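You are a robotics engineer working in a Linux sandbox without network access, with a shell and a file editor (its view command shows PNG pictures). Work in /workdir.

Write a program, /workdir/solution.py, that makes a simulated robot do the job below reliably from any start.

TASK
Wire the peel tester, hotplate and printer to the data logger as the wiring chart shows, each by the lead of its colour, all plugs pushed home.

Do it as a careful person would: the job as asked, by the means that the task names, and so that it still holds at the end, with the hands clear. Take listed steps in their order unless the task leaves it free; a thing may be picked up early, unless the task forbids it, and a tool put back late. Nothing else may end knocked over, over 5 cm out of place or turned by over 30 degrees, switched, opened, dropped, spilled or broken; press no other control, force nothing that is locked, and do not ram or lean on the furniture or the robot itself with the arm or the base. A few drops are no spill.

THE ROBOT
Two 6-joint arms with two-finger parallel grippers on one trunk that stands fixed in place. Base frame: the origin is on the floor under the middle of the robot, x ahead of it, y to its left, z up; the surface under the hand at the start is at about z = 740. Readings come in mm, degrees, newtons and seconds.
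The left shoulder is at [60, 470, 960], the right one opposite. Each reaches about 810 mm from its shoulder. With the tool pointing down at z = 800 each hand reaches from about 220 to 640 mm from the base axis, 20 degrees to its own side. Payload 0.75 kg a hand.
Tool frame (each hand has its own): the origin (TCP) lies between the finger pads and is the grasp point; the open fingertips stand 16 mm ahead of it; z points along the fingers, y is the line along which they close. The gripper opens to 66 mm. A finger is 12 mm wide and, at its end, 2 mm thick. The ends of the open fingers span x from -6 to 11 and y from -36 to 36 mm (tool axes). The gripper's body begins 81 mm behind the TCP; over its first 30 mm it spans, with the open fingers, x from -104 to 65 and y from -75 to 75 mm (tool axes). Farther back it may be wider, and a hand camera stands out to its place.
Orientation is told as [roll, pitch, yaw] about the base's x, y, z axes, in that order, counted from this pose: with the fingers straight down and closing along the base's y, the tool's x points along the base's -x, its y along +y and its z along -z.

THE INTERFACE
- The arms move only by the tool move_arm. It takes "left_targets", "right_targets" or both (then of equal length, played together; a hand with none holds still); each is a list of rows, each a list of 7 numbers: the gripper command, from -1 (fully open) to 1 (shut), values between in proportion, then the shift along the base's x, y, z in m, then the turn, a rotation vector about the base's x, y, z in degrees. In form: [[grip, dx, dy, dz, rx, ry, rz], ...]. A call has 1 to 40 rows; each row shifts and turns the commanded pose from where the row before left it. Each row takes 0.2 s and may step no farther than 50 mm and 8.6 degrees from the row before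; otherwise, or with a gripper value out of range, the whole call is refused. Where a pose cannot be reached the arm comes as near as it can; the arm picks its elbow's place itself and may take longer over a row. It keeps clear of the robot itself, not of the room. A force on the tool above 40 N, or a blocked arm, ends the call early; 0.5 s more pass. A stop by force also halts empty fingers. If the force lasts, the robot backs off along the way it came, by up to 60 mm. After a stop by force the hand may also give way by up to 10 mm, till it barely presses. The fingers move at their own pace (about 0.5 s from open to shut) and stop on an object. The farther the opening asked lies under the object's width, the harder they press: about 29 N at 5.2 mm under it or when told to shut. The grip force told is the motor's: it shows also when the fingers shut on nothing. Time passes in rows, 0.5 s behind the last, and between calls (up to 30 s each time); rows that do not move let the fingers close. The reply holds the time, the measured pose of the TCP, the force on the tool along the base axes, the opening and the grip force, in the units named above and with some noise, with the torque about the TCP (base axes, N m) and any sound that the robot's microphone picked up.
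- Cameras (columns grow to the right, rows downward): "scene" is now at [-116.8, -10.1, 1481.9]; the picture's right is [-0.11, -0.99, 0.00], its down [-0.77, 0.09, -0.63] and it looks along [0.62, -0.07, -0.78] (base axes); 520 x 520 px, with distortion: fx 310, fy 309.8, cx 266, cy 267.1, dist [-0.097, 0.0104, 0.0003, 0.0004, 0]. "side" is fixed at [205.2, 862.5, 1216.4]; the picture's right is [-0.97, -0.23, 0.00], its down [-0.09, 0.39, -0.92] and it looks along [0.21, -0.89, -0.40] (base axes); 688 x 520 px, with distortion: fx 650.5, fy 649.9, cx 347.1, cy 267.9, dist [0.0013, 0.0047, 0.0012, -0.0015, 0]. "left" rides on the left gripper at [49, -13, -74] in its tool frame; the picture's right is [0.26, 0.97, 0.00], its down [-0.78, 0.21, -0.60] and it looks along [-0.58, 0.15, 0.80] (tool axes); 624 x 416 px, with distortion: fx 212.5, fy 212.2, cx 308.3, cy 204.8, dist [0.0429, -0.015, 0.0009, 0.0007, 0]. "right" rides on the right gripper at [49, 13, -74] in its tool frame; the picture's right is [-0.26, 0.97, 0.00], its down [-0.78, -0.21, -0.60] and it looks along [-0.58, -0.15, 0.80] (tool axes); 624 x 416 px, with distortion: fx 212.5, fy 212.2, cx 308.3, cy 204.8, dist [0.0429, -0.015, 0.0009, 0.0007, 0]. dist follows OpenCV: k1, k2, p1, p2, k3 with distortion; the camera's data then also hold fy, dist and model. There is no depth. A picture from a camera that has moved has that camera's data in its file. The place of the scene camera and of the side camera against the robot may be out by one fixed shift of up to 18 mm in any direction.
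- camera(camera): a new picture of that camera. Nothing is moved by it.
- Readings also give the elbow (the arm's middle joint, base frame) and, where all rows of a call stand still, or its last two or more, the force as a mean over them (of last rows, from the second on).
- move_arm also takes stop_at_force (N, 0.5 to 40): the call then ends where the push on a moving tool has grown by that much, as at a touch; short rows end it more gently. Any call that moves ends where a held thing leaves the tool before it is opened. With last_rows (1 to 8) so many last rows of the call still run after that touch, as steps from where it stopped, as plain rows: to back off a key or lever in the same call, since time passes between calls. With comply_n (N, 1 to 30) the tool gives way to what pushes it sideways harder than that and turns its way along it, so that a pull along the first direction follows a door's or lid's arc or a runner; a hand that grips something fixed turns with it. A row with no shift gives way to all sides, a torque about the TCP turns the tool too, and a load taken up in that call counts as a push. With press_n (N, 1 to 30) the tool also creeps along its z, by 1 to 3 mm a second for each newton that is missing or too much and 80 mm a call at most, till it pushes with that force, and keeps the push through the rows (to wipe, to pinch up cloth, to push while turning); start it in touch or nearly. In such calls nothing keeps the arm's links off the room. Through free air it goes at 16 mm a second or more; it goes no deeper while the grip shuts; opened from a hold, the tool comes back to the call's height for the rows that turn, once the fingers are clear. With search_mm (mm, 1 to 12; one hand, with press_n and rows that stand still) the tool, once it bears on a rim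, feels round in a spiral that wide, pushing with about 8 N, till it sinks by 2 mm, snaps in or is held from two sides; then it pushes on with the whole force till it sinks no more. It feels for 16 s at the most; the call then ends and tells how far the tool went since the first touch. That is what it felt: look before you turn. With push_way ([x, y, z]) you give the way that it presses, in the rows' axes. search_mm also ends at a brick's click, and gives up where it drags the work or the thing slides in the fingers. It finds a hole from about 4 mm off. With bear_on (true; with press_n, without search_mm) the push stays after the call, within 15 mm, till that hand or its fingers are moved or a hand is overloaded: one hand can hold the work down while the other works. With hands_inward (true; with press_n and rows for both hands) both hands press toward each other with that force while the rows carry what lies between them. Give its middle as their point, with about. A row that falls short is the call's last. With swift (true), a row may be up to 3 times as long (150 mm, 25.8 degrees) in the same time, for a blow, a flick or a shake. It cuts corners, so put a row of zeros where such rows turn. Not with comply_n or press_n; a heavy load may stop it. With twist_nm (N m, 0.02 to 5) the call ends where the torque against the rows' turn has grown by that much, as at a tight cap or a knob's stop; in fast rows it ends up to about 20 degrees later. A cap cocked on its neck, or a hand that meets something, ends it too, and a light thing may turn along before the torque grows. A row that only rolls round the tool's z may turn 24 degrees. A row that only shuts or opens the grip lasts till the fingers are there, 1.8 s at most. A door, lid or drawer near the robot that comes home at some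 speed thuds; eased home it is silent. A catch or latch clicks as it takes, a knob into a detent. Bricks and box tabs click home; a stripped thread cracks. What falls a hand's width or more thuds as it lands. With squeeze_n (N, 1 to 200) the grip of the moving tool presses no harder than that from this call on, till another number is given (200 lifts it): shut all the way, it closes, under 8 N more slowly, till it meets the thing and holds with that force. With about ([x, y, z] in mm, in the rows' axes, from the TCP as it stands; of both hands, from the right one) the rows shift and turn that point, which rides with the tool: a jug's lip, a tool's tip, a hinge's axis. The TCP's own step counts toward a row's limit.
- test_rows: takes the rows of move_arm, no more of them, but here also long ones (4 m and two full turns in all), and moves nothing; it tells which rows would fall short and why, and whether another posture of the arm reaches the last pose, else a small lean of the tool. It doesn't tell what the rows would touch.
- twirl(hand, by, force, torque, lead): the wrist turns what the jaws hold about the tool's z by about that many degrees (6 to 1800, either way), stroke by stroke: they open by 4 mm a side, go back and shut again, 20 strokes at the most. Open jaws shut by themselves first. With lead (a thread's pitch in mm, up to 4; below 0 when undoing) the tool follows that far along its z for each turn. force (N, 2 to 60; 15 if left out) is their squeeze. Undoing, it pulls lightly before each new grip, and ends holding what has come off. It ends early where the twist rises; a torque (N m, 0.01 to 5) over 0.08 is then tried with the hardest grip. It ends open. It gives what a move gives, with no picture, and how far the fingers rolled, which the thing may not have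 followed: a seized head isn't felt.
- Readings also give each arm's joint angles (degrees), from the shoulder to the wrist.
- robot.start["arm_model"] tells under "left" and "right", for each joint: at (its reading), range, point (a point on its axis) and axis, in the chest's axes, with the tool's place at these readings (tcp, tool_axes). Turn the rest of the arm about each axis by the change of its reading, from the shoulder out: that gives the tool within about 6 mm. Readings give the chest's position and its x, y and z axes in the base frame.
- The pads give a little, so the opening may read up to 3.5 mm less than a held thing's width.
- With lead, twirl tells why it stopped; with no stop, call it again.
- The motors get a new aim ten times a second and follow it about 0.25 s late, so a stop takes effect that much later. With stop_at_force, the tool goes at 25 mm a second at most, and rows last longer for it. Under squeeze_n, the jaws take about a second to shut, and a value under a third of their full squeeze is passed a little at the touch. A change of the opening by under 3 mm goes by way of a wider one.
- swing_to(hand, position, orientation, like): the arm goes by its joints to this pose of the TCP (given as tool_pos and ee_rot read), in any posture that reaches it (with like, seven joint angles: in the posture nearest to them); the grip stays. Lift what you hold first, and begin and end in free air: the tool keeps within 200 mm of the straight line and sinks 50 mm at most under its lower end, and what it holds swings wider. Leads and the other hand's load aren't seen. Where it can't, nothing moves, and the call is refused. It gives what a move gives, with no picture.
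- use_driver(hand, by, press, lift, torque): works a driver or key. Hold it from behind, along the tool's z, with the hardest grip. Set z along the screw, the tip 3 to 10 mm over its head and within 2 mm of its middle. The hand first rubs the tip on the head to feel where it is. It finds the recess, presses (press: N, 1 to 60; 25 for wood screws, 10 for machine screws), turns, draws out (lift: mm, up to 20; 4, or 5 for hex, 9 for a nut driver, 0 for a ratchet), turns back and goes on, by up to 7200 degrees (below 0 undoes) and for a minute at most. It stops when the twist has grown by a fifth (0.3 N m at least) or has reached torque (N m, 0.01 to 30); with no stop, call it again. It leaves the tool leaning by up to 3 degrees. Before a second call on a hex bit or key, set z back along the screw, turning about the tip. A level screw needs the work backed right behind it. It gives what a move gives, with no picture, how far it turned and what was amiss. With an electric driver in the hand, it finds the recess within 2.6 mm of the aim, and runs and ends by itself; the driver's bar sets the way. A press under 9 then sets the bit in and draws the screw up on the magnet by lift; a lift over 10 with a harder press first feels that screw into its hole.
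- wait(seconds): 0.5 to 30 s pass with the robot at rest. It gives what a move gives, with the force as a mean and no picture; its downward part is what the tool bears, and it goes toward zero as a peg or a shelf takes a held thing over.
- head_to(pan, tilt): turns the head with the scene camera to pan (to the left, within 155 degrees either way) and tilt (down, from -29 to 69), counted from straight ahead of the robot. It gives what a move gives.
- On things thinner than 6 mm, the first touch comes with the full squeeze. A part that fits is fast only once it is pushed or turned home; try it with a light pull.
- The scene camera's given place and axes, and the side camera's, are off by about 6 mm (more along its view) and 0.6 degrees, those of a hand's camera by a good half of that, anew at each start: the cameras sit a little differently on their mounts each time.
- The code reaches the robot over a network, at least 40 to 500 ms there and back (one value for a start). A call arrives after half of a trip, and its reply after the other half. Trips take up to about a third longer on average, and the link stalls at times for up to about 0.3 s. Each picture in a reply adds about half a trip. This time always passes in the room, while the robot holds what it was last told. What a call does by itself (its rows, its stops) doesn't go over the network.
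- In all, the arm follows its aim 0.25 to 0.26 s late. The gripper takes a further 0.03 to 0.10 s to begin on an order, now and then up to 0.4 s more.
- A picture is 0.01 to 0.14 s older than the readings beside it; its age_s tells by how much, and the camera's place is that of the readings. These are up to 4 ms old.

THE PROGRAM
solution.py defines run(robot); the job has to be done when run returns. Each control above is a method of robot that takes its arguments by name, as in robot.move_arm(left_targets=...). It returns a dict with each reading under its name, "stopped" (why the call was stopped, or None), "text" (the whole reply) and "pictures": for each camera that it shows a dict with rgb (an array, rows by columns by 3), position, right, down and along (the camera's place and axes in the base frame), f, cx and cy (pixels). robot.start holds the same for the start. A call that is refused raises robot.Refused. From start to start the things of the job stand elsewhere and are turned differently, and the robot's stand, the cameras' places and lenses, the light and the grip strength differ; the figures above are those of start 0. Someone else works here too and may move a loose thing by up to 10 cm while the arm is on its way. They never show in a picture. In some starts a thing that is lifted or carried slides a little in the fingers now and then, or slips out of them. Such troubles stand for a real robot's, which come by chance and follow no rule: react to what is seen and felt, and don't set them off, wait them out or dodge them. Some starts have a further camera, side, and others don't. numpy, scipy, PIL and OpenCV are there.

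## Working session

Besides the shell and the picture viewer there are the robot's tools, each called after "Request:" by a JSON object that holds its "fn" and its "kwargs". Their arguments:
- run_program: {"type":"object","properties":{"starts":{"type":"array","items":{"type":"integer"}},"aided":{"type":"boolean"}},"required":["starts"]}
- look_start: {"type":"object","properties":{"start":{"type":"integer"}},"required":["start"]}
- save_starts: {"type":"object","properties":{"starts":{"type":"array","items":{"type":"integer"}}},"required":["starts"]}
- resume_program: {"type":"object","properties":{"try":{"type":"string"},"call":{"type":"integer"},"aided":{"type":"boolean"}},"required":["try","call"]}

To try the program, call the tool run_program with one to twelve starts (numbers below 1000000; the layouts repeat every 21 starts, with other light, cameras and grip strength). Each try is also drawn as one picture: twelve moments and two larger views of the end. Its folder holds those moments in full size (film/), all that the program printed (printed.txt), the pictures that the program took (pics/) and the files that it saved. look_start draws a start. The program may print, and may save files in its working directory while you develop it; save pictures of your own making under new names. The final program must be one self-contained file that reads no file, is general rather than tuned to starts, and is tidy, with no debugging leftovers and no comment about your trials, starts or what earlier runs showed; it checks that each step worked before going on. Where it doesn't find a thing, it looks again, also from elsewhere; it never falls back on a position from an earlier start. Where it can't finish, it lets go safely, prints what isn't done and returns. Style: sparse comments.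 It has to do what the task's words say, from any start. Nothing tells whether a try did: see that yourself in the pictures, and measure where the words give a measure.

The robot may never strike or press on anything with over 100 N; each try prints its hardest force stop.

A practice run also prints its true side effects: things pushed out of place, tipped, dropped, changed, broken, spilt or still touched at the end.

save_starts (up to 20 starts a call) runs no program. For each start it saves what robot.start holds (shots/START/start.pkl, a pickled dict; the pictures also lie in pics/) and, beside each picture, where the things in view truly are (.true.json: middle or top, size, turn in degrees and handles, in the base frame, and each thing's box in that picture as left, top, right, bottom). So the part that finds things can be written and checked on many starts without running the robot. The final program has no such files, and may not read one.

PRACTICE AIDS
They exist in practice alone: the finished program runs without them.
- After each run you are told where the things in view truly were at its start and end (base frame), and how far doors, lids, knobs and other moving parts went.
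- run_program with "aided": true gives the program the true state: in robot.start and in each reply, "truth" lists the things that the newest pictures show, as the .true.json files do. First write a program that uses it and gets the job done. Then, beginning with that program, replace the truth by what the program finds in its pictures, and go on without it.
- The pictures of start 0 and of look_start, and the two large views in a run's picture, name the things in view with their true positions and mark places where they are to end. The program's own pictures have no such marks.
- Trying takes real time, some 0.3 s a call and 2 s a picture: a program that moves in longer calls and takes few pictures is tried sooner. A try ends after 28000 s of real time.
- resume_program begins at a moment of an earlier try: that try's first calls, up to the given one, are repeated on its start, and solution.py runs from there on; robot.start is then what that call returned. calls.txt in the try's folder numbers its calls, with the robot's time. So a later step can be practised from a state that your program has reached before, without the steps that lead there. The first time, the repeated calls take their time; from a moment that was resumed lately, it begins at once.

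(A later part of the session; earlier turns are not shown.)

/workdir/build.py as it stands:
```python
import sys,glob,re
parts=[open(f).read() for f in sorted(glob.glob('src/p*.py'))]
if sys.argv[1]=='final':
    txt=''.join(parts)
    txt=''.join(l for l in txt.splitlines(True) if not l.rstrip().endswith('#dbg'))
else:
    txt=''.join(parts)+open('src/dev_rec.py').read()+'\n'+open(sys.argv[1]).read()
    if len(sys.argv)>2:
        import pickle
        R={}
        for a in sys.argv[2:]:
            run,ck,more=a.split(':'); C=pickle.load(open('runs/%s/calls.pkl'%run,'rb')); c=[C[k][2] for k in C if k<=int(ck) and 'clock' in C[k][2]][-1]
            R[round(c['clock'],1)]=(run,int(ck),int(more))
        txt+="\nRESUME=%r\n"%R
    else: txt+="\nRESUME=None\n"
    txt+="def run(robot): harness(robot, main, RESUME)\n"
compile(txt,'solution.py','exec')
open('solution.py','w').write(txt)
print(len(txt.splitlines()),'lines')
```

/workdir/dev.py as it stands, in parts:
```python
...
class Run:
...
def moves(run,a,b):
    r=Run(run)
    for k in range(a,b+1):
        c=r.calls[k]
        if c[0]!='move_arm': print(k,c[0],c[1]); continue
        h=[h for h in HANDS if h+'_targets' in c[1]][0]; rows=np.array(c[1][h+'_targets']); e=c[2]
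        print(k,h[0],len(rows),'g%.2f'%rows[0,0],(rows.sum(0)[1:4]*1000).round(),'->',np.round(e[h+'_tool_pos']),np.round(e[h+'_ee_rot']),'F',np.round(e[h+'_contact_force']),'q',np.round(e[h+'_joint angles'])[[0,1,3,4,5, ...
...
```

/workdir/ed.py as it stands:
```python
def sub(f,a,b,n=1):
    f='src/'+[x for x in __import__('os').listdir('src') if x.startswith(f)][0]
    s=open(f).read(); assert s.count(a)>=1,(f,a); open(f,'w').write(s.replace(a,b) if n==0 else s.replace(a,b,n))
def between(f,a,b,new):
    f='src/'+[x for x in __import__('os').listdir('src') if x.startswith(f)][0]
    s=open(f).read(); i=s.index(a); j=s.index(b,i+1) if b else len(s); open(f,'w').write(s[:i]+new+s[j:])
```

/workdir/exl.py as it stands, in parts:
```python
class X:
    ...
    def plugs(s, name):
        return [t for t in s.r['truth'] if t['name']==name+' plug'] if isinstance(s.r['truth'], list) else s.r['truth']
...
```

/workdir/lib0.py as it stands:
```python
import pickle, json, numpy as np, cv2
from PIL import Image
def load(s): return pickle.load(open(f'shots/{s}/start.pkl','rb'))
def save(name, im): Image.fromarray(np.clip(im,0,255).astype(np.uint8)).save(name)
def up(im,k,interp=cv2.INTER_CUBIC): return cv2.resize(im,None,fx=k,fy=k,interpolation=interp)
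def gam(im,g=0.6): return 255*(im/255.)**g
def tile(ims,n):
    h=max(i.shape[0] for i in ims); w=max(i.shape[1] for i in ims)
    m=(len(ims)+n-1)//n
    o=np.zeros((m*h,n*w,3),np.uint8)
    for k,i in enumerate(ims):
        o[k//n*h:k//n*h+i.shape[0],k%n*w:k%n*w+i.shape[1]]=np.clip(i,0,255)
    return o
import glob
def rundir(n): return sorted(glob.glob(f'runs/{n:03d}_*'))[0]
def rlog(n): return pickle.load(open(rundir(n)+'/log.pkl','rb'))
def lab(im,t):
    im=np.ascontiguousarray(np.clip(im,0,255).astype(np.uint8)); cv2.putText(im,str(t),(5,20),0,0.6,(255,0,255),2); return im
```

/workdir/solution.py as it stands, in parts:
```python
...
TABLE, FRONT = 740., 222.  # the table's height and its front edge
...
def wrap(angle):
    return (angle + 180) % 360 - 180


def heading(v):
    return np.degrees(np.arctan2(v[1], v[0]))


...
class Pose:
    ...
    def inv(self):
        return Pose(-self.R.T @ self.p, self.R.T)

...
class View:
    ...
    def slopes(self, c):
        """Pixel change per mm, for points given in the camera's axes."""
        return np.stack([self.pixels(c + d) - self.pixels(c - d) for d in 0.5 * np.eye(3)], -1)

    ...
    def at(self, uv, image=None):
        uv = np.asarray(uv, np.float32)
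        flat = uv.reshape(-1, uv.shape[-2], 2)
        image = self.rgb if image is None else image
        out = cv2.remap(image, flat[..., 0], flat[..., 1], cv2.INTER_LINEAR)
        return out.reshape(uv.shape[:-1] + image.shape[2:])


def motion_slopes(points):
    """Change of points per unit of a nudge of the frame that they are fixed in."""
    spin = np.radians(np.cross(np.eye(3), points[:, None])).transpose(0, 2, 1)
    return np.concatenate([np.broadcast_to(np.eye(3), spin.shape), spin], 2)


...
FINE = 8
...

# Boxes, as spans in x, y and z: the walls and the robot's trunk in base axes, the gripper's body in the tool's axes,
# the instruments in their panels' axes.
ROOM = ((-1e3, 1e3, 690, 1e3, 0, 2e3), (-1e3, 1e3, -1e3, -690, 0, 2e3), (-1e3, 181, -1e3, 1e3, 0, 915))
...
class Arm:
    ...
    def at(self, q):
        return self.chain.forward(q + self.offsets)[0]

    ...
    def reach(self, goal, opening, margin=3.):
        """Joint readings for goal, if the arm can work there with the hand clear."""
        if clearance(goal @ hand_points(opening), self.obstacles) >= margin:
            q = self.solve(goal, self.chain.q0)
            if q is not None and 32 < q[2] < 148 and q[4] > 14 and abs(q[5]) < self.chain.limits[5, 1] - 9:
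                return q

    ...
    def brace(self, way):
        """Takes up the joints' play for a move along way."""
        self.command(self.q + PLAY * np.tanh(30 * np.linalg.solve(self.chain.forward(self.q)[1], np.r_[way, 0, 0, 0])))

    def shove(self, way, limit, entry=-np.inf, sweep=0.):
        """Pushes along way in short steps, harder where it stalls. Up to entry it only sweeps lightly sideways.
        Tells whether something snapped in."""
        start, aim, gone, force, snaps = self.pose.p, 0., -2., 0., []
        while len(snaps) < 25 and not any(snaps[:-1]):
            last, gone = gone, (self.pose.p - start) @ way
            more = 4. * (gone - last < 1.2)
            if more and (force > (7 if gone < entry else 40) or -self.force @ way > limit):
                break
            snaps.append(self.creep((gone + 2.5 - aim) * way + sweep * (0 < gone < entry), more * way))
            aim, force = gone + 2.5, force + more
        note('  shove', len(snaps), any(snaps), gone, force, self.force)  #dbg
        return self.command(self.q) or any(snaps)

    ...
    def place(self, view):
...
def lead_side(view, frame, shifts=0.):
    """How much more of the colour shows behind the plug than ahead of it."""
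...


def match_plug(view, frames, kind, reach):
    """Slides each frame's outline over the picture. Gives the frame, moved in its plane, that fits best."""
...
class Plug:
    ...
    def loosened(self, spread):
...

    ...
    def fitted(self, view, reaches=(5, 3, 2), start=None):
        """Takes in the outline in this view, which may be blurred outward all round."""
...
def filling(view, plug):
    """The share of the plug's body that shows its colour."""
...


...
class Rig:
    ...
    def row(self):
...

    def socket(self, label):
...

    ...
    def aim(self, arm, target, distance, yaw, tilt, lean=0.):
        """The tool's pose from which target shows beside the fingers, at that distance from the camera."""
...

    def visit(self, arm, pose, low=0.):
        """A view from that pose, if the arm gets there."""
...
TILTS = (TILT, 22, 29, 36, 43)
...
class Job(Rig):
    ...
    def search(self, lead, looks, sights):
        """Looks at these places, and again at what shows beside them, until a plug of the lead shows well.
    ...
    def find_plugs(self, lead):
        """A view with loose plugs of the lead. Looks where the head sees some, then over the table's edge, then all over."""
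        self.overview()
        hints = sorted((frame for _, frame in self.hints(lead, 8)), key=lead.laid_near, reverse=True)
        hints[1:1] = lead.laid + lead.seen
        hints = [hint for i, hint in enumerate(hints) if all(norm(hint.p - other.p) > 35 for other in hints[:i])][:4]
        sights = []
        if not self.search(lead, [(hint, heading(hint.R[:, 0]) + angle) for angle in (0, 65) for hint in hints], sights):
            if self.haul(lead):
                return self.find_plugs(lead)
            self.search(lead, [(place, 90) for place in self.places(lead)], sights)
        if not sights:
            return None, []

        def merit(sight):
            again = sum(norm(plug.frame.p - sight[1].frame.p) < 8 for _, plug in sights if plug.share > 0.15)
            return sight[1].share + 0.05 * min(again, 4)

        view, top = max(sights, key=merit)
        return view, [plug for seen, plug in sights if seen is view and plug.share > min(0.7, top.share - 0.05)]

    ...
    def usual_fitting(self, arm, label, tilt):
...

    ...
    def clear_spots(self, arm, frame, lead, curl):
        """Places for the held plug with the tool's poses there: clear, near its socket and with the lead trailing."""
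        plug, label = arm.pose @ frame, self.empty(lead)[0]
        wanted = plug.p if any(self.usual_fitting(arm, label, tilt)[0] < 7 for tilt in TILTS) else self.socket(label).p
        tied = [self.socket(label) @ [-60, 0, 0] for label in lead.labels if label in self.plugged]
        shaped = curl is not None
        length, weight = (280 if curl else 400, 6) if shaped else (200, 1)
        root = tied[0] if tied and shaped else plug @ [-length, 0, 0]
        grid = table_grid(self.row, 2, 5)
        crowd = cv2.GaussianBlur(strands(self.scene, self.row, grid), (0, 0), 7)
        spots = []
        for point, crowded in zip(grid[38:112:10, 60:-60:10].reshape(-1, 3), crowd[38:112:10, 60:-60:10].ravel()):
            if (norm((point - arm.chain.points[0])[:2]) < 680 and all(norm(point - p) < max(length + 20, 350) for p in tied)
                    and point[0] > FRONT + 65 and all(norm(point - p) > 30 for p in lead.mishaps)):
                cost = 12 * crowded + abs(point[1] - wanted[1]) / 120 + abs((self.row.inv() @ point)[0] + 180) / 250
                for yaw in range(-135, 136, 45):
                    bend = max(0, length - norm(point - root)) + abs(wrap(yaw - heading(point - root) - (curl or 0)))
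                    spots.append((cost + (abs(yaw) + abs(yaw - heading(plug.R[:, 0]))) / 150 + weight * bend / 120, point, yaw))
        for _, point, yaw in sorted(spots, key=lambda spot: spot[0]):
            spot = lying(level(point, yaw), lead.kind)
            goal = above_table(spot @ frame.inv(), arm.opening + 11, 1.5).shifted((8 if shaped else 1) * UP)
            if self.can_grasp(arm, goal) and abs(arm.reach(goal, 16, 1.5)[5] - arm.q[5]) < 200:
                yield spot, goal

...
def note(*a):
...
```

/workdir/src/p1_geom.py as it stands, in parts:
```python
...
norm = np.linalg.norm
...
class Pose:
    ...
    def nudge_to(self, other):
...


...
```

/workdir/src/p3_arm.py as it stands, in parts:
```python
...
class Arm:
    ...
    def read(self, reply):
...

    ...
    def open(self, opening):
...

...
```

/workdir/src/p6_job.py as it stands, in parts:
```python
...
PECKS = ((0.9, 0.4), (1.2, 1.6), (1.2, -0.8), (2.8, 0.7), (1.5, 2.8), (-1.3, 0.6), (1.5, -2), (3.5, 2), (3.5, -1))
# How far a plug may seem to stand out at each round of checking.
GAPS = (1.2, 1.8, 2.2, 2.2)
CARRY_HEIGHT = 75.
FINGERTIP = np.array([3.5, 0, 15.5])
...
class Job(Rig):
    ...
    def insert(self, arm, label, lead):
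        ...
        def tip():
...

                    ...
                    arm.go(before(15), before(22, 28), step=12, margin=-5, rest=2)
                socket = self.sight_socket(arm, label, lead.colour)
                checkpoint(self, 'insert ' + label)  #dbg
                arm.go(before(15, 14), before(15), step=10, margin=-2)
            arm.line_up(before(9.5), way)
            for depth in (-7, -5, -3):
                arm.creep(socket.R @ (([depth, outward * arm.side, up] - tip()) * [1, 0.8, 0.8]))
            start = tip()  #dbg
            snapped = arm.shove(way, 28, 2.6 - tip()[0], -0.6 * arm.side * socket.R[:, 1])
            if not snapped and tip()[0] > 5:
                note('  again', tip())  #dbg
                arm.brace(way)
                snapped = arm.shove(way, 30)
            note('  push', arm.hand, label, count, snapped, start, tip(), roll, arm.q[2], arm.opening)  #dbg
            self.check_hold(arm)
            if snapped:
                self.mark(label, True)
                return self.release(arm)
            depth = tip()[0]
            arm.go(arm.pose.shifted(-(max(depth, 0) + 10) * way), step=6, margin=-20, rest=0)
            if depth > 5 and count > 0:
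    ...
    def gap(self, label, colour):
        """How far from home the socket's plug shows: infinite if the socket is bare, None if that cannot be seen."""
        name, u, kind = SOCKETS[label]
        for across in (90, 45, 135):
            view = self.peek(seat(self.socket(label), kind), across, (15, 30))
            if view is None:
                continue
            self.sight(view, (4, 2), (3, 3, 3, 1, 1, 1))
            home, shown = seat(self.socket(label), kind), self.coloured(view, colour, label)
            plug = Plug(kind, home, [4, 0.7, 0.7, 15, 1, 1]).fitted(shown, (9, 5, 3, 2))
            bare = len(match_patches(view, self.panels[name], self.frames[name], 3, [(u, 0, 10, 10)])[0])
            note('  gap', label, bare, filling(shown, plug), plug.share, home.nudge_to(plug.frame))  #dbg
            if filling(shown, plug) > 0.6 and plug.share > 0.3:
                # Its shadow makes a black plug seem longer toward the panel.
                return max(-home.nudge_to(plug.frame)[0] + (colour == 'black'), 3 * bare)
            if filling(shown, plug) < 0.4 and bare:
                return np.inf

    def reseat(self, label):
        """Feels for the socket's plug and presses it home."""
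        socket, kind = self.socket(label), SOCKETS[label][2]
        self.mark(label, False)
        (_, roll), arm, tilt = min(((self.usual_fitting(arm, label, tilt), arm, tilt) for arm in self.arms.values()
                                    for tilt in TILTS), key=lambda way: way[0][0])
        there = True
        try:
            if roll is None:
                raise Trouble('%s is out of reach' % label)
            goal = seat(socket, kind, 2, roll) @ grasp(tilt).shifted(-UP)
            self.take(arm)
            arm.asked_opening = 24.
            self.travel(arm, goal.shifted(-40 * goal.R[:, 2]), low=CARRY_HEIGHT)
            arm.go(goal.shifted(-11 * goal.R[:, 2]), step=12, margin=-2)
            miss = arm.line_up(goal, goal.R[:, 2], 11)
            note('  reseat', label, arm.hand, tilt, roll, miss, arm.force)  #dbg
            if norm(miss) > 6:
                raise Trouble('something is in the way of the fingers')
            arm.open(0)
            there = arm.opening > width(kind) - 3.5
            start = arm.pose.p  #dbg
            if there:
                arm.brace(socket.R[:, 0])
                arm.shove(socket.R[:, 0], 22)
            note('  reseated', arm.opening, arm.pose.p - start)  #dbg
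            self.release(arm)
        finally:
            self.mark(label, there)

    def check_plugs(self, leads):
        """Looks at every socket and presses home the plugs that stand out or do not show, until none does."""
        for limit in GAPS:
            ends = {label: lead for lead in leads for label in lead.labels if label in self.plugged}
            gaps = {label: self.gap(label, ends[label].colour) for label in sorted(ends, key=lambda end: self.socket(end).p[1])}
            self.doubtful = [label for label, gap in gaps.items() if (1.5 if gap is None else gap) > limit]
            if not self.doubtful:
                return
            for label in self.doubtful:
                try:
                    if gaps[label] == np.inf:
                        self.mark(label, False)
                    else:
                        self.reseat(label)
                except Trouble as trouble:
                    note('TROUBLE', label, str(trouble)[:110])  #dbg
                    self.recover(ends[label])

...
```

View /workdir/runs/034_start247/film.png

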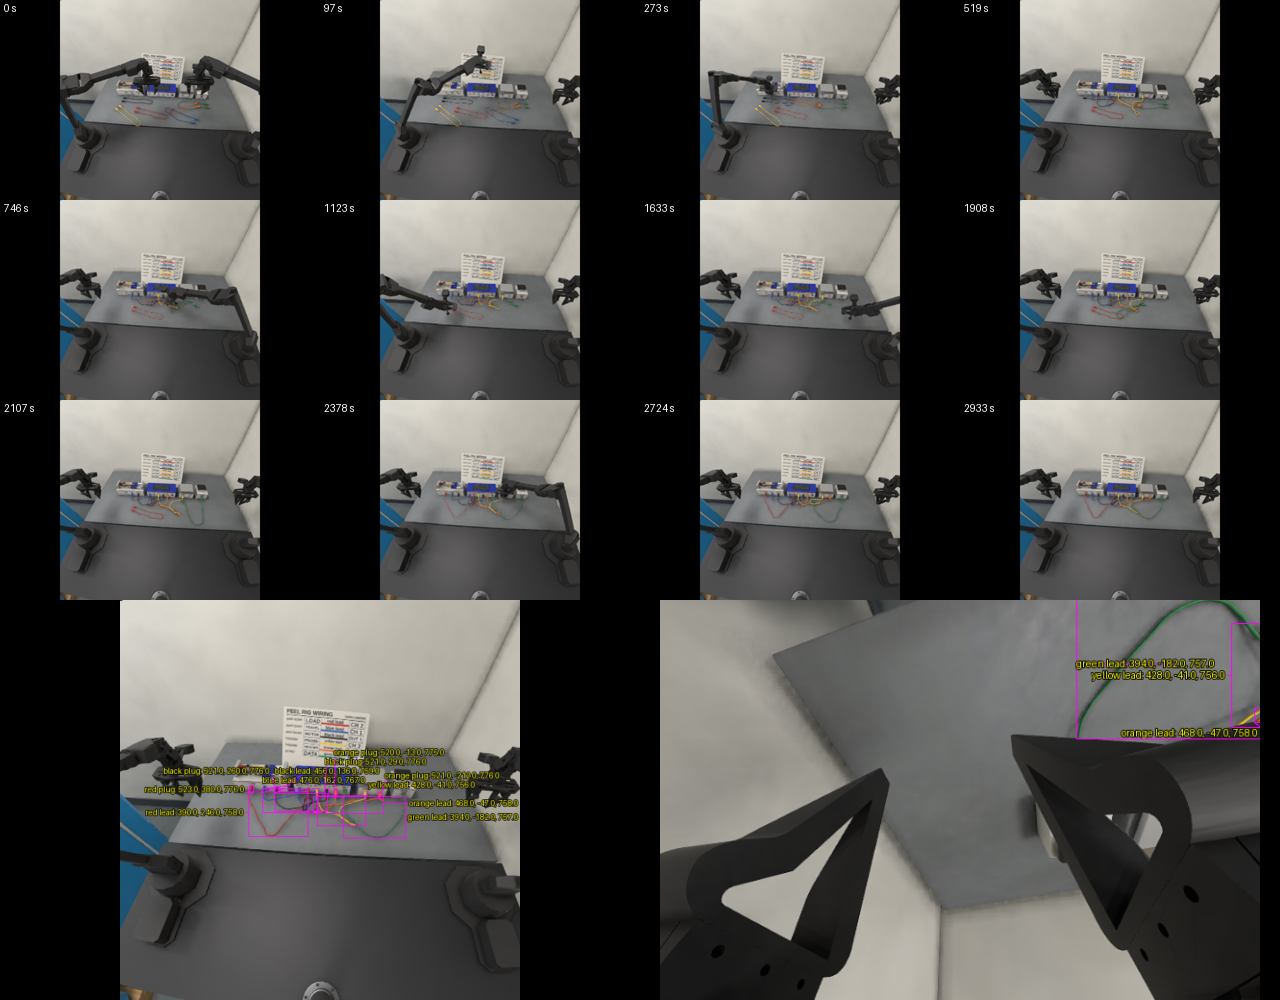

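```bash
cd /workdir && python3 - <<'E'
exec(open('dev.py').read())
moves('034_start251',537,553); print()
moves('034_start252',417,431); print()
moves('034_start255',86,92); print()
moves('034_start247',313,320); print()
moves('034_start245',373,379)
for s in (247,251):
    r=Run('034_start%d'%s); print([(n,c[2]['heard']) for n,c in r.calls.items() if 'pop' in str(c[2].get('heard'))])
E
./lg 034_start251 | awk -F'[][]' '$2>=525 && $2<=553' | cut -c1-170;  ./lg 034_start255 | awk -F'[][]' '$2>=80 && $2<=95' | cut -c1-170
```

```text
537 l 6 g0.39 [  0.  -3. -10.] -> [470. 256. 759.] [-9. -2. 99.] F [ 2. -1.  1.] q [ 30.  37.  98. -10.  40. 137.] 20.0  
538 l 2 g0.70 [0. 0. 0.] -> [469. 256. 758.] [-9. -2. 99.] F [ 0. -1.  2.] q [ 30.  37.  98. -10.  40. 137.] 10.1  
539 l 2 g0.70 [6. 1. 3.] -> [471. 257. 760.] [-8. -2. 98.] F [-4.  3.  2.] q [ 30.  37.  97. -10.  41. 136.] 10.0  
540 l 2 g1.00 [0. 0. 0.] -> [471. 257. 760.] [-8. -2. 99.] F [-3.  2.  2.] q [ 30.  37.  97. -10.  41. 135.] 2.4  
541 l 10 g1.00 [  4. -45.  58.] -> [474. 217. 800.] [-8. -2. 99.] F [-0.  1. -5.] q [ 34.  36.  89.  -9.  51. 138.] 2.4  
542 l 9 g1.00 [-158.   23.   -4.] -> [356. 262. 819.] [-10.  -1.  99.] F [25.  7. -6.] q [ 40.  15. 122. -14.  38. 149.] 2.2  
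543 l 3 g1.00 [-33. -28.  -8.] -> [358. 269. 818.] [-10.  -2.  99.] F [ 8.  0. -4.] q [ 39.  15. 122. -14.  39. 148.] 2.2   row 3 (left hand): the arm was blocked; the commanded pose is now the measured 
544 l 2 g0.60 [0. 0. 0.] -> [356. 266. 818.] [-10.  -2.  99.] F [ 6.  1. -3.] q [ 39.  15. 121. -14.  39. 148.] 13.8  
545 l 4 g0.60 [-2. -6. 56.] -> [361. 273. 862.] [-10.  -3.  99.] F [ 21.   0. -18.] q [ 38.  10. 119. -13.  47. 146.] 15.6  
546 r 2 g0.00 [0. 0. 0.] -> [ 319. -486.  976.] [ 1. -2.  1.] F [-2. -0. -1.] q [ -5. -17. 124.   1.  72.  -6.] 33.0  
547 r 4 g0.00 [ 3. -1. 55.] -> [ 322. -487. 1026.] [ 1. -2.  1.] F [-0.  0. -2.] q [ -5. -19. 116.   1.  81.  -6.] 33.0  
548 l 21 g0.60 [-43. 220.  94.] -> [366. 290. 880.] [-8. -4. 87.] F [ 11.  -4. -12.] q [ 35.   6. 119. -10.  50. 128.] 18.2   row 5 (left hand): the force on the tool passed its limit at 40 N (the readings
549 l 2 g0.12 [0. 0. 0.] -> [365. 291. 880.] [-8. -4. 88.] F [ 7. -1. -9.] q [ 35.   6. 119. -10.  50. 128.] 30.6  
550 l 4 g0.12 [-3. -5. 56.] -> [373. 294. 896.] [-7. -5. 88.] F [  7.  -3. -12.] q [ 34.   6. 116. -10.  56. 127.] 33.8   row 4 (left hand): the force on the tool passed its limit at 40 N (the readings
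551 l 17 g0.12 [-54. 195.  66.] -> [370. 306. 899.] [-4. -4. 68.] F [  6.  -6. -10.] q [ 31.   4. 117.  -6.  55. 102.] 34.5   row 5 (left hand): the force on the tool passed its limit at 41 N (the readings
552 l 2 g-0.38 [0. 0. 0.] -> [370. 306. 899.] [-4. -4. 68.] F [ 2. -3. -5.] q [ 31.   4. 117.  -6.  56. 102.] 46.2  
553 l 4 g-0.38 [-2. -4. 57.] -> [374. 317. 930.] [-1. -5. 70.] F [ 20.  -3. -29.] q [ 29.   3. 112.  -6.  64. 101.] 47.8 pop 

417 l 3 g1.00 [ 1.  1. -6.] -> [511.  25. 787.] [-32. -19.  12.] F [-9.  7.  4.] q [43. 49. 74. 13. 21. 39.] 10.8  
418 l 3 g1.00 [ 2.  0. -0.] -> [511.  24. 787.] [-32. -18.  12.] F [-11.  10.   5.] q [43. 49. 74. 13. 22. 39.] 10.7  
419 l 3 g1.00 [4. 2. 3.] -> [511.  24. 787.] [-31. -18.  12.] F [-10.   8.   6.] q [43. 49. 74. 12. 22. 40.] 10.7  
420 l 3 g1.00 [4. 2. 3.] -> [511.  24. 787.] [-31. -18.  12.] F [-12.   9.   5.] q [43. 49. 74. 12. 22. 40.] 10.7  
421 l 3 g1.00 [4. 2. 3.] -> [511.  24. 787.] [-32. -18.  12.] F [-14.  10.   6.] q [43. 49. 74. 12. 22. 40.] 10.8  
422 l 3 g1.00 [4. 2. 3.] -> [511.  24. 787.] [-32. -18.  12.] F [-22.  16.   7.] q [43. 49. 74. 13. 22. 40.] 10.8  
423 l 3 g1.00 [4. 2. 3.] -> [511.  24. 787.] [-32. -18.  12.] F [-24.  16.   7.] q [43. 49. 74. 12. 22. 40.] 10.8  
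424 l 3 g1.00 [4. 2. 3.] -> [512.  23. 786.] [-32. -18.  12.] F [-22.  15.   4.] q [43. 49. 73. 12. 22. 40.] 10.8  
425 l 3 g1.00 [4. 2. 3.] -> [512.  23. 786.] [-32. -18.  12.] F [-23.  15.   4.] q [43. 49. 73. 12. 22. 40.] 10.8  
426 l 3 g1.00 [4. 2. 3.] -> [512.  23. 786.] [-31. -18.  12.] F [-28.  17.   5.] q [43. 49. 73. 11. 22. 41.] 10.8  
427 l 3 g1.00 [4. 2. 3.] -> [512.  23. 786.] [-31. -18.  12.] F [-29.  19.   4.] q [43. 49. 73. 11. 22. 41.] 10.8  
428 l 3 g1.00 [4. 2. 3.] -> [512.  23. 786.] [-31. -18.  12.] F [-30.  18.   3.] q [43. 50. 73. 12. 22. 41.] 10.9  
429 l 3 g1.00 [4. 2. 3.] -> [512.  23. 786.] [-31. -18.  12.] F [-2.  4.  5.] q [43. 50. 73. 12. 23. 41.] 10.8   row 3 (left hand): the force on the tool passed its limit at 40 N (the readings
430 l 2 g1.00 [-16.  -2.   6.] -> [499.  25. 786.] [-32. -18.  12.] F [ 4. -4. -3.] q [44. 48. 77. 11. 20. 42.] 10.8  
431 l 10 g1.00 [-89.  -8.  15.] -> [408.  17. 812.] [ -3. -20.  -1.] F [-3.  6.  0.] q [ 58.  45.  71. -20.  52.  67.] 10.8  

86 camera {'camera': 'left'}
87 l 3 g0.21 [  2. -10. -17.] -> [406. 158. 774.] [  4. -15.  97.] F [-2.  2.  1.] q [ 44.  47.  75.  -6.  73. 144.] 26.3  
88 l 6 g0.21 [ -2.  -1. -11.] -> [404. 158. 764.] [  4. -16.  97.] F [-4.  4.  4.] q [ 45.  48.  74.  -6.  73. 145.] 25.8  
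89 l 6 g0.21 [ 2.  1. -2.] -> [405. 158. 761.] [  4. -15.  97.] F [-3.  4.  3.] q [ 45.  48.  74.  -6.  72. 145.] 25.8  
90 l 2 g1.00 [0. 0. 0.] -> [407. 158. 760.] [  4. -15.  97.] F [ 2. -2.  3.] q [ 45.  48.  74.  -7.  72. 145.] 10.7   row 1 (left hand): the force on the tool passed its limit at 40 N (the readings
91 camera {'camera': 'left'}
92 l 3 g1.00 [ 1. -3. 52.] -> [406. 159. 802.] [  4. -15.  96.] F [ 2. -2. -2.] q [ 44.  44.  74.  -6.  77. 144.] 10.6  

313 r 21 g0.09 [-32.   6. -17.] -> [454. -84. 797.] [ -3.  -4. -99.] F [2. 0. 2.] q [ 44.  55.  51.   0.  78. 143.] 29.9  
314 camera {'camera': 'right'}
315 r 4 g0.39 [  3.  -2. -27.] -> [458. -85. 771.] [  -3.   -1. -100.] F [1. 2. 2.] q [ 44.  56.  56.   2.  71. 143.] 19.7  
316 r 6 g0.39 [ -5.   4. -12.] -> [456. -84. 761.] [  -2.   -0. -100.] F [-1. -3.  6.] q [ 44.  56.  56.   2.  69. 143.] 19.6  
317 r 2 g1.00 [0. 0. 0.] -> [457. -84. 761.] [  -2.   -1. -100.] F [ 1. -2.  8.] q [ 44.  56.  56.   1.  69. 143.] 4.1  
318 r 10 g1.00 [ 9. 46. 65.] -> [475. -60. 796.] [  -3.   -2. -101.] F [ 2. -4. -3.] q [ 44.  64.  33.   1.  85. 145.] 4.8  
319 r 9 g1.00 [-180.   -0.   -2.] -> [422. -74. 822.] [  -1.   -2. -102.] F [-1. -8. -0.] q [ 47.  47.  62.   0.  73. 149.] 0.0   row 8 (right hand): the arm was blocked; the commanded pose is now the measured
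320 r 2 g0.67 [0. 0. 0.] -> [413. -65. 822.] [  -1.   -2. -100.] F [-4. -5.  1.] q [ 49.  47.  62.   0.  73. 149.] 10.9  

373 r 2 g1.00 [0. 0. 0.] -> [ 369. -182.  759.] [   8.  -14. -148.] F [-2. -3.  5.] q [  45.   42.   88.   -5.   66. -165.] 11.8  
374 camera {'camera': 'right'}
375 r 3 g1.00 [ 2.  3. 52.] -> [ 369. -182.  797.] [   8.  -14. -148.] F [-0. -1. -3.] q [  45.   38.   88.   -5.   71. -165.] 11.8  
376 r 37 g1.00 [  45. -423.   17.] -> [ 424. -549.  818.] [ -0. -12.   9.] F [ 6. 17. -2.] q [-15.  14. 124.   9.  32. -31.] 11.8  
377 r 3 g1.00 [ -7. -51.  -0.] -> [ 428. -545.  819.] [  0. -14.  10.] F [ 2.  5. -1.] q [-15.  14. 124.  12.  30. -34.] 11.8   row 3 (right hand): the arm was blocked; the commanded pose is now the measured
378 r 2 g1.00 [-16.  -1.   3.] -> [ 413. -545.  817.] [  0. -13.  10.] F [10.  7. -4.] q [-15.  13. 127.  12.  29. -35.] 11.8  
379 r 8 g1.00 [-20.   3. -16.] -> [ 392. -552.  810.] [  0. -15.  44.] F [1. 2. 1.] q [-22.  14. 127.  24.  35. -85.] 11.8  
[(1177, 'pop')]
[(504, 'pop'), (553, 'pop'), (554, 'pop')]
[525] checkpoint red ['CH 2', 'LOAD']
[529] plugs [461. 351. 747.] [([462.2, 349.9, 746.9], [-7., -4., 90.], np.float32(1.03))]
[529] way left CH 2 [462.21 349.88 746.87] [ 0. -15. 0.]
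[531] above [462.63 349.69 745.93] [-3.08 0.58 0.02] 0.76 0.48
[531] room 320 [0. 0.] 7 7
[533] drag [25. 33. 50. 53. 45. 30. 20. 19. 21. 19. 19. 36. 34. 31. 29. 30. 31. 32.]
[537] down [0.63 1.13 0.57] 20.00 0.87 [ 2.4 -0.8 0.6]
[540] pinch 9 -2.00 2.40
[541] put down [318.96 280.07 746. ] 90.00 None
[543] TROUBLE the left arm was stopped: stopped in row 3 (left hand): the arm was blocked; the commanded pose is now the mea
[547] checkpoint red ['CH 2', 'LOAD']
[548] TROUBLE the left arm was stopped: stopped in row 5 (left hand): the force on the tool passed its limit at 40 N (the re
[550] checkpoint red ['CH 2', 'LOAD']
[551] TROUBLE the left arm was stopped: stopped in row 5 (left hand): the force on the tool passed its limit at 41 N (the re
[553] checkpoint red ['CH 2', 'LOAD']
[80] checkpoint red ['LOAD']
[84] plugs [413. 156. 747.] [([413.2, 156.5, 746.3], [-10., -7., 94.], 1.01))]
[84] way left LOAD [413.17 156.51 746.33] [ 0. -15. 0.]
[86] above [412.04 155.94 746.23] [-0.71 -0.96 -0.01] 1 1.00
[86] room 8 [0. 0.43] 7 7
[89] down [0.14 0.57 1.07] 26 0.37 [-3. 4.3 2.8]
[91] hold 10.70 [-2.25 0.51 10.19] [-0.04 0.51 0.8 -0.25 0.39 -1.4 ] 0.45 1.00
[94] slip? [10.17 10.49] [ 4.86 2.13 -5.7 ] 0.89
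[94] socket [-0.24 0.32 -0.46]
[94] checkpoint insert LOAD
```

```bash
cd /workdir && cp -r src src_v9 && python3 - <<'E'
exec(open('ed.py').read())
sub('p3',"or -self.force @ way > limit):","or norm(self.force) > limit):")
sub('p6',"arm.shove(way, 28, 2.6","arm.shove(way, 31, 2.6")
sub('p6',"""                note('  again', tip())  #dbg
                arm.brace(way)
                snapped = arm.shove(way, 30)""","""                # Once the arm has relaxed, a plug that jammed halfway is no longer pressed sideways.
                note('  again', tip())  #dbg
                arm.brace(way)
                snapped = arm.shove(way, 31)""")
sub('p6',"arm.shove(socket.R[:, 0], 22)","arm.shove(socket.R[:, 0], 25)")
sub('p6',"""                # Its shadow makes a black plug seem longer toward the panel.
                return max(-home.nudge_to(plug.frame)[0] + (colour == 'black'), 3 * bare)
""","""                gap = max(-home.nudge_to(plug.frame)[0], 3 * bare)
                # A black plug's shadow hides a small gap.
                return max(gap + 1, UNSEEN_GAP) if colour == 'black' else gap
""")
sub('p6',"""                return np.inf

    def reseat""","""                return np.inf
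        return UNSEEN_GAP

    def reseat""")
sub('p6','''shows: infinite if the socket is bare, None if that cannot be seen."""''','''shows; infinite if the socket is bare."""''')
sub('p6',"if (1.5 if gap is None else gap) > limit]","if gap > limit]")
sub('p6',"""# How far a plug may seem to stand out at each round of checking.
GAPS = (1.2, 1.8, 2.2, 2.2)
""","""# How far a plug may seem to stand out at each round of checking, and what is assumed where that cannot be seen.
GAPS = (1.2, 1.8, 2.2, 2.2)
UNSEEN_GAP = 1.5
""")
E
python3 build.py final; awk 'length>120 {print FILENAME":"FNR": "length}' solution.py | wc -l; grep -v '#dbg' src/p*.py | cut -d: -f2- | awk 'length>120'; cat src/p1_geom.py src/p4z_chart.py; sed -n '/def pick/,/elif plug.share/p' src/p6_job.py
```

```text
1813 lines
21
        bend = np.array([[around[1, 0] + around[1, 2] - 2 * top, mixed], [mixed, around[0, 1] + around[2, 1] - 2 * top]])
FINGER = ([(8, 0.4, 2.8, 15.5), (-1, 0.4, 2.8, 15.5), (20, 5.7, 23, -37.5), (20, 6.8, 20, -59), (-24.7, 6.6, 20, -55.7)],
          [(23, 6.4, 25.3, -60), (28, 6.4, 25.3, -54), (28, 6.4, 25.3, -47), (23, 6.4, 25.3, -41), (16, 6.4, 25.3, -40)],
        mix = view.at(uv[:, None] + (offset[:, None] + np.linspace(-2, 2, 9))[..., None] * normals[:, None], view.linear)
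                J = np.c_[(normals[:, None] @ view.slopes(c) @ to_camera.R @ motion_slopes(points))[:, 0], np.ones(len(c))]
        if lead_side(view, plug.frame) > 0.15 and filling(view, plug) > 0.5 and -315 < (row.inv() @ plug.frame.p)[0] < -5:
    return cv2.resize(cv2.GaussianBlur(image.astype(np.float32), (0, 0), blur * FINE), (49, 17), interpolation=cv2.INTER_AREA)
        """Poses on a way to goal: straight if that is clear, else higher up or nearer to the middle of the arm's room."""
            view = self.visit(arm, self.aim(arm, place.p, distance, heading(place.R[:, 0]) + yaw * side, tilt, lean * side))
        """Reads the chart behind the logger from ever more places until it is clear. Gives colour and sockets by lead."""
        yaws = sorted(range(-150, 151, 25), key=lambda yaw: abs(yaw) / 300 + (abs(yaw) > 75) + abs(np.cos(np.radians(yaw - across))))
        """A view with loose plugs of the lead. Looks where the head sees some, then over the table's edge, then all over."""
        if not self.search(lead, [(hint, heading(hint.R[:, 0]) + angle) for angle in (0, 65) for hint in hints], sights):
        ways = [(self.usual_fitting(arm, label, tilt)[0] + lean / 6 + 6 * labels.index(label), arm, tilt, sign * lean, label)
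        """The lead's sockets, first the one for this plug. Two plugs side by side keep their sides, or the lead loops."""
            seen = plug.loosened([1, 1, 1, 0.3, 0.3, 0.3]).fitted(view, start=match_plug(view, [plug.frame], plug.kind, 12))
            if (norm((point - arm.chain.points[0])[:2]) < 680 and all(norm(point - p) < max(length + 20, 350) for p in tied)
                    spots.append((cost + (abs(yaw) + abs(yaw - heading(plug.R[:, 0]))) / 150 + weight * bend / 120, point, yaw))
        """Grips the lead at a clear place behind the plug. Gives the arm, the lead's frame there and how far back that is."""
        return min(itertools.permutations(leads), key=lambda order: sum(map(costs.get, itertools.combinations(order, 2))))
            gaps = {label: self.gap(label, ends[label].colour) for label in sorted(ends, key=lambda end: self.socket(end).p[1])}
"""Wires the peel tester, hotplate and printer to the data logger. Units: mm and degrees."""
import collections
import contextlib
import copy
import functools
import itertools

import cv2
import numpy as np
from scipy.optimize import linear_sum_assignment
from scipy.spatial.transform import Rotation

HANDS = ('left', 'right')
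SIDE = {'left': 1, 'right': -1}
TABLE, FRONT = 740., 222.  # the table's height and its front edge
UP = np.array([0., 0., 1.])
TOOL_DOWN = np.diag([-1., 1., -1.])
norm = np.linalg.norm


# ---------------------------------------------------------------- geometry

def turn(vector):
    return cv2.Rodrigues(np.radians(np.asarray(vector, float)))[0]


def turn_of(R):
    return np.degrees(Rotation.from_matrix(R).as_rotvec())


def wrap(angle):
    return (angle + 180) % 360 - 180


def heading(v):
    return np.degrees(np.arctan2(v[1], v[0]))


def skew(v):
    return np.array([[0, -v[2], v[1]], [v[2], 0, -v[0]], [-v[1], v[0], 0]])


class Pose:
    def __init__(self, p=(0, 0, 0), R=None):
        self.p = np.array(p, float)
        self.R = np.eye(3) if R is None else R

    def __matmul__(self, other):
        if isinstance(other, Pose):
            return Pose(self.p + self.R @ other.p, self.R @ other.R)
        return np.asarray(other, float) @ self.R.T + self.p

    def inv(self):
        return Pose(-self.R.T @ self.p, self.R.T)

    def shifted(self, d):
        return Pose(self.p + d, self.R)

    def nudged(self, x):
        """The pose after a shift and a turn, both in its own axes."""
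        return self @ Pose(x[:3], turn(x[3:]))

    def nudge_to(self, other):
        d = self.inv() @ other
        return np.r_[d.p, turn_of(d.R)]


def level(p, yaw):
    return Pose(p, turn([0, 0, yaw]))


def tool_pose(p, yaw=0., tilt=0., lean=0.):
    """Fingers down and ahead by tilt, the wrist to the left by lean; the hand's camera looks along yaw."""
    return Pose(p, turn([0, 0, yaw]) @ turn([-lean, 0, 0]) @ turn([0, -tilt, 0]) @ TOOL_DOWN)


class View:
    """A picture with its lens and place."""

    def __init__(self, pic, reach=260.):
        self.range = reach
        self.rgb = np.asarray(pic['rgb'])[..., :3].astype(np.float32)
        axes = np.array([pic['right'], pic['down'], pic['along']], float).T
        self.pose = Pose(pic['position'], Rotation.from_matrix(axes).as_matrix())
        self.f = np.array([pic['f'], pic.get('fy', pic['f'])], float)
        self.centre = np.array([pic['cx'], pic['cy']], float)
        self.dist = np.array(pic.get('dist', np.zeros(5)), float)
        self.free = np.ones(self.rgb.shape[:2], np.float32)

    def pixels(self, c):
        z = np.maximum(c[..., 2], 1e-2)
        x, y = c[..., 0] / z, c[..., 1] / z
        r2 = np.minimum(x * x + y * y, 3.5)
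        k1, k2, p1, p2, k3 = self.dist[:5]
        g = 1 + r2 * (k1 + r2 * (k2 + r2 * k3))
        bent = np.stack([x * g + 2 * p1 * x * y + p2 * (r2 + 2 * x * x),
                         y * g + 2 * p2 * x * y + p1 * (r2 + 2 * y * y)], -1)
        return np.where(c[..., 2:] > 1, np.clip(bent * self.f + self.centre, -3e3, 3e3), -3e3)

    def project(self, points):
        return self.pixels(self.pose.inv() @ points)

    def slopes(self, c):
        """Pixel change per mm, for points given in the camera's axes."""
        return np.stack([self.pixels(c + d) - self.pixels(c - d) for d in 0.5 * np.eye(3)], -1)

    def hide(self, points, rim=3):
        """Marks the hull of the points as not free."""
        uv = self.project(points)
        uv = uv[uv[:, 0] > -3e3]
        if len(uv) > 2:
            hull = cv2.convexHull(np.rint(uv).astype(np.int32))
            cv2.fillConvexPoly(self.free, hull, 0)
            cv2.polylines(self.free, [hull], True, 0, 2 * rim + 1)

    def at(self, uv, image=None):
        uv = np.asarray(uv, np.float32)
        flat = uv.reshape(-1, uv.shape[-2], 2)
        image = self.rgb if image is None else image
        out = cv2.remap(image, flat[..., 0], flat[..., 1], cv2.INTER_LINEAR)
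        return out.reshape(uv.shape[:-1] + image.shape[2:])


def motion_slopes(points):
    """Change of points per unit of a nudge of the frame that they are fixed in."""
    spin = np.radians(np.cross(np.eye(3), points[:, None])).transpose(0, 2, 1)
    return np.concatenate([np.broadcast_to(np.eye(3), spin.shape), spin], 2)


class Chain:
    """Kinematics of one arm."""

    def __init__(self, start, hand):
        model = start['arm_model'][hand]
        self.used = [i for i, a in enumerate(model['axis']) if norm(a) > 0.5]
        chest = Pose(start['chest position'], np.array(start['chest axes'], float).T)
        self.q0 = np.array(model['at'], float)[self.used]
        self.limits = np.array(model['range'], float)[self.used]
        self.points = chest @ np.array(model['point'])[self.used]
        axes = np.array(model['axis'])[self.used] @ chest.R.T
        self.axes = axes / norm(axes, axis=1)[:, None]
        self.tool = chest @ Pose(model['tcp'], Rotation.from_matrix(np.array(model['tool_axes']).T).as_matrix())

    def forward(self, q):
        """The tool's pose and its slopes against the joints, in base axes."""
        R, t, axes, points = np.eye(3), np.zeros(3), [], []
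        for a, p, d in zip(self.axes, self.points, q - self.q0):
            axes.append(R @ a)
            points.append(R @ p + t)
            Q = turn(a * d)
            t, R = t + R @ (p - Q @ p), R @ Q
        tool = Pose(t, R) @ self.tool
        axes = np.array(axes)
        return tool, np.vstack([np.radians(np.cross(axes, tool.p - np.array(points))).T, axes.T])

    def inverse(self, goal, q):
        """The joints near q that reach goal, and by how much they miss it."""
        q = np.array(q, float)
        for _ in range(25):
            tool, J = self.forward(q)
            miss = np.r_[goal.p - tool.p, 3 * np.degrees(cv2.Rodrigues(goal.R @ tool.R.T)[0].ravel())]
            if norm(miss) < 0.03:
                break
            J[3:] *= 3
            step = np.linalg.solve(J.T @ J + 2e-3 * np.eye(6), J.T @ miss)
            q += step * min(1, 20 / np.abs(step).max())
        return q, norm(miss)


# ---------------------------------------------------------------- the wiring chart

# A row of the chart holds a device's socket, a bar in the lead's colour and, this far right, the logger's socket.
CHART_SPAN = 215.
CHART_STEP = 1.5
LOGGER_SOCKETS = [label for label in SOCKETS if SOCKETS[label][0] == LOGGER]
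DEVICE_SOCKETS = [label for label in SOCKETS if label not in LOGGER_SOCKETS]


@functools.lru_cache
def chart_word(label, blur):
    advance = sum(FONT[c][0] + KERNING.get(label[i:i + 2], 0) for i, c in enumerate(label))
    size = min(18.5, 28 * (64 if label in LOGGER_SOCKETS else 74) / advance)
    image = np.full((17 * FINE, 49 * FINE), 250, np.uint8)
    write(image, label, 24.5 * FINE, 8.5 * FINE, FINE * size / CHART_STEP, 60)
    return cv2.resize(cv2.GaussianBlur(image.astype(np.float32), (0, 0), blur * FINE), (49, 17), interpolation=cv2.INTER_AREA)


def read_chart(view, guess):
    """For each device socket, how well its row shows each logger socket and each colour. Zero where it is hidden."""
    grid, span = plane_grid(330, 165, CHART_STEP), round(CHART_SPAN / CHART_STEP)
    blur = round(0.4 * norm(guess.p - view.pose.p) / view.f[0] / CHART_STEP, 1)
    best = (-np.inf,)
    for depth, yaw in itertools.product(range(-60, 61, 15), (-5, 0, 5)):
        frame = level([depth, 0, 0], yaw)
        frame = Pose(guess.p + frame.p, frame.R @ guess.R)
        image, free = flatten(view, frame, grid)
        clear = cv2.erode(free, np.ones((17, 49), np.uint8))[8:-8, 24:-24]
        left, right = (np.array([cv2.matchTemplate(image, chart_word(label, blur), cv2.TM_CCOEFF_NORMED) * clear
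                                 for label in labels]) for labels in (DEVICE_SOCKETS, LOGGER_SOCKETS))
        columns = [cv2.dilate(words.max(1), np.ones((1, 3), np.uint8)).sum(0) for words in (left, right)]
        score = columns[0][:-span] + columns[1][span:]
        if score.max() > best[0]:
            best = (score.max(), score.argmax(), frame, left, right)
    _, x, frame, left, right = best
    sockets, colours = np.zeros((2, len(DEVICE_SOCKETS), len(COLOURS)))
    for i, word in enumerate(left[:, :, max(x - 2, 0):x + 3].max(2)):
        y = word.argmax()
        if word[y] < 0.5:
            continue
        sockets[i] = right[:, max(y - 3, 0):y + 4, x + span - 4:x + span + 5].max((1, 2))
        bar = view.project(frame @ (grid[y + 8, x + 24] + lattice([0], range(-160, -50, 5), [-7.5])))
        paper = view.project(frame @ (grid[y + 8, x + 24] + lattice([0], range(-170, -44, 5), [2, 8, 13])))
        white = np.percentile(view.at(paper), 85, axis=0)
        colours[i] = [np.median(tint(1.7 * view.at(bar) / white, c)[0] * view.at(bar, view.free)) for c in COLOURS]
    note('chart', best[0], frame.p, grid[y + 8, x + 24], left[:, :, x - 2:x + 3].max((1, 2)))  #dbg
    return np.array([sockets * (sockets.max(1, keepdims=True) > 0.5), colours])


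def best_match(scores):
    """The column that suits each row, and the least that a swap of two would lose."""
    order = linear_sum_assignment(-scores)[1]
    loss = np.diag(scores[:, order])[:, None] - scores[:, order]
    return order, np.min(loss + loss.T + 9 * np.eye(len(order)))
    def pick(self, plug, way, lead, first_view):
        """Grasps the plug after a look from above. Gives the way used, or None if the fingers cannot get at it."""
        for _ in range(2):
            view = self.hover(way.arm, self.settled(plug).frame @ way.tool, lead.colour)
            seen = plug.loosened([1, 1, 1, 0.3, 0.3, 0.3]).fitted(view, start=match_plug(view, [plug.frame], plug.kind, 12))
            note('above', seen.frame.p, turn_of(lying(seen.frame, seen.kind).R.T @ seen.frame.R), seen.share, filling(view, plug))  #dbg
            if seen.share > 0.6:
                plug = seen
            elif filling(view, plug) < (0.6 if lead.colour == 'black' else 0.25):
                raise Trouble('no %s plug lies there now' % lead.colour)
            elif plug.share < 0.7:
```

```bash
cd /workdir && python3 - <<'E'
exec(open('ed.py').read())
sub('p2',"""        bend = np.array([[around[1, 0] + around[1, 2] - 2 * top, mixed], [mixed, around[0, 1] + around[2, 1] - 2 * top]])
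""","""        bend = np.array([[around[1, 0] + around[1, 2] - 2 * top, mixed],
                         [mixed, around[0, 1] + around[2, 1] - 2 * top]])
""")
between('p3',"FINGER = (","\n# Boxes, as","""FINGER = (
    [(8, 0.4, 2.8, 15.5), (-1, 0.4, 2.8, 15.5), (20, 5.7, 23, -37.5), (20, 6.8, 20, -59), (-24.7, 6.6, 20, -55.7)],
    [(23, 6.4, 25.3, -60), (28, 6.4, 25.3, -54), (28, 6.4, 25.3, -47), (23, 6.4, 25.3, -41), (16, 6.4, 25.3, -40)],
    [(21, 6.8, 25, -56), (20.4, 8, 25, -79), (-8.3, 7, 25, -65), (-24.7, 6.6, 20, -55.7)],
)
""")
sub('p4_',"""        mix = view.at(uv[:, None] + (offset[:, None] + np.linspace(-2, 2, 9))[..., None] * normals[:, None], view.linear)
""","""        across = offset[:, None] + np.linspace(-2, 2, 9)
        mix = view.at(uv[:, None] + across[..., None] * normals[:, None], view.linear)
""")
sub('p4_',"""                J = np.c_[(normals[:, None] @ view.slopes(c) @ to_camera.R @ motion_slopes(points))[:, 0], np.ones(len(c))]
""","""                slopes = normals[:, None] @ view.slopes(c) @ to_camera.R @ motion_slopes(points)
                J = np.c_[slopes[:, 0], np.ones(len(c))]
""")
sub('p4_',"""        if lead_side(view, plug.frame) > 0.15 and filling(view, plug) > 0.5 and -315 < (row.inv() @ plug.frame.p)[0] < -5:
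""","""        on_table = -315 < (row.inv() @ plug.frame.p)[0] < -5
        if on_table and lead_side(view, plug.frame) > 0.15 and filling(view, plug) > 0.5:
""")
sub('p4z',"""    return cv2.resize(cv2.GaussianBlur(image.astype(np.float32), (0, 0), blur * FINE), (49, 17), interpolation=cv2.INTER_AREA)
""","""    image = cv2.GaussianBlur(image.astype(np.float32), (0, 0), blur * FINE)
    return cv2.resize(image, (49, 17), interpolation=cv2.INTER_AREA)
""")
sub('p5',"straight if that is clear, else higher up or nearer to the middle of the arm's room.","straight if that is clear, else higher up or more within the arm's reach.")
sub('p5',"""            view = self.visit(arm, self.aim(arm, place.p, distance, heading(place.R[:, 0]) + yaw * side, tilt, lean * side))
""","""            yaw = heading(place.R[:, 0]) + yaw * side
            view = self.visit(arm, self.aim(arm, place.p, distance, yaw, tilt, lean * side))
""")
sub('p5',"Reads the chart behind the logger from ever more places until it is clear. Gives colour and sockets by lead.","Reads the chart from ever more places until it is clear. Gives each lead's colour and sockets.")
sub('p6',"""        yaws = sorted(range(-150, 151, 25), key=lambda yaw: abs(yaw) / 300""","""        yaws = sorted(range(-150, 151, 25),
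                      key=lambda yaw: abs(yaw) / 300""")
sub('p6',"A view with loose plugs of the lead. Looks where the head sees some, then over the table's edge, then all over.","A view with the lead's loose plugs. Looks where the head sees some, over the table's edge, then all over.")
sub('p6',"""        sights = []
        if not self.search(lead, [(hint, heading(hint.R[:, 0]) + angle) for angle in (0, 65) for hint in hints], sights):
""","""        looks, sights = [(hint, heading(hint.R[:, 0]) + angle) for angle in (0, 65) for hint in hints], []
        if not self.search(lead, looks, sights):
""")
sub('p6',"""        ways = [(self.usual_fitting(arm, label, tilt)[0] + lean / 6 + 6 * labels.index(label), arm, tilt, sign * lean, label)
                for arm in self.arms.values() for label in labels for tilt in TILTS
""","""        ways = [(self.usual_fitting(arm, label, tilt)[0] + lean / 6 + 6 * rank, arm, tilt, sign * lean, label)
                for arm in self.arms.values() for rank, label in enumerate(labels) for tilt in TILTS
""")
sub('p6',"The lead's sockets, first the one for this plug. Two plugs side by side keep their sides, or the lead loops.","The lead's sockets, first this plug's. Two plugs side by side keep their sides, or the lead loops.")
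sub('p6',"""            seen = plug.loosened([1, 1, 1, 0.3, 0.3, 0.3]).fitted(view, start=match_plug(view, [plug.frame], plug.kind, 12))
""","""            start = match_plug(view, [plug.frame], plug.kind, 12)
            seen = plug.loosened([1, 1, 1, 0.3, 0.3, 0.3]).fitted(view, start=start)
""")
between('p6',"            if (norm((point - arm.chain.points[0])[:2]) < 680","        for _, point, yaw in sorted(spots","""            in_reach = norm((point - arm.chain.points[0])[:2]) < 680 and point[0] > FRONT + 65
            if (in_reach and all(norm(point - p) < max(length + 20, 350) for p in tied)
                    and all(norm(point - p) > 30 for p in lead.mishaps)):
                cost = 12 * crowded + abs(point[1] - wanted[1]) / 120 + abs((self.row.inv() @ point)[0] + 180) / 250
                for yaw in range(-135, 136, 45):
                    bend = max(0, length - norm(point - root)) + abs(wrap(yaw - heading(point - root) - (curl or 0)))
                    swing = abs(yaw) + abs(yaw - heading(plug.R[:, 0]))
                    spots.append((cost + swing / 150 + weight * bend / 120, point, yaw))
""")
sub('p6',"Grips the lead at a clear place behind the plug. Gives the arm, the lead's frame there and how far back that is.","Grips the lead at a clear place behind the plug. Gives the arm, that place's frame and its distance.")
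sub('p6',"""        return min(itertools.permutations(leads), key=lambda order: sum(map(costs.get, itertools.combinations(order, 2))))
""","""        return min(itertools.permutations(leads),
                   key=lambda order: sum(costs[pair] for pair in itertools.combinations(order, 2)))
""")
sub('p6',"""            gaps = {label: self.gap(label, ends[label].colour) for label in sorted(ends, key=lambda end: self.socket(end).p[1])}
""","""            labels = sorted(ends, key=lambda label: self.socket(label).p[1])
            gaps = {label: self.gap(label, ends[label].colour) for label in labels}
""")
E
python3 build.py final; awk 'length>120' solution.py; grep -n "note(\|checkpoint\|dbg\|open(" solution.py | grep -v "arm.open\|def open"; python3 -m pyflakes solution.py 2>&1 | head -5; tail -30 solution.py
```

```text
1827 lines
python3.13: No module named pyflakes
                    self.recover(ends[label])

    def wire_all(self, leads):
        for _ in range(4):
            for lead in leads:
                self.wire(lead)
            self.check_plugs(leads)
            if not any(map(self.empty, leads)):
                break

    def withdraw(self):
        """Lets go and takes the hands clear."""
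        for arm in self.arms.values():
            with contextlib.suppress(Trouble):
                if arm.held or arm.opening < 18:
                    self.release(arm)
            with contextlib.suppress(Trouble):
                self.park(arm)


def run(robot):
    job = Job(robot)
    try:
        job.find_instruments()
        job.wire_all(job.order([Lead(*lead) for lead in job.read_wiring()]))
    except Trouble as trouble:
        print('Stopped early: %s.' % trouble)
    job.withdraw()
    missing = [label for label in SOCKETS if label not in job.plugged or label in job.doubtful]
    print('Not done: no plug is home in %s.' % ', '.join(missing) if missing else 'All plugs are home.')
```

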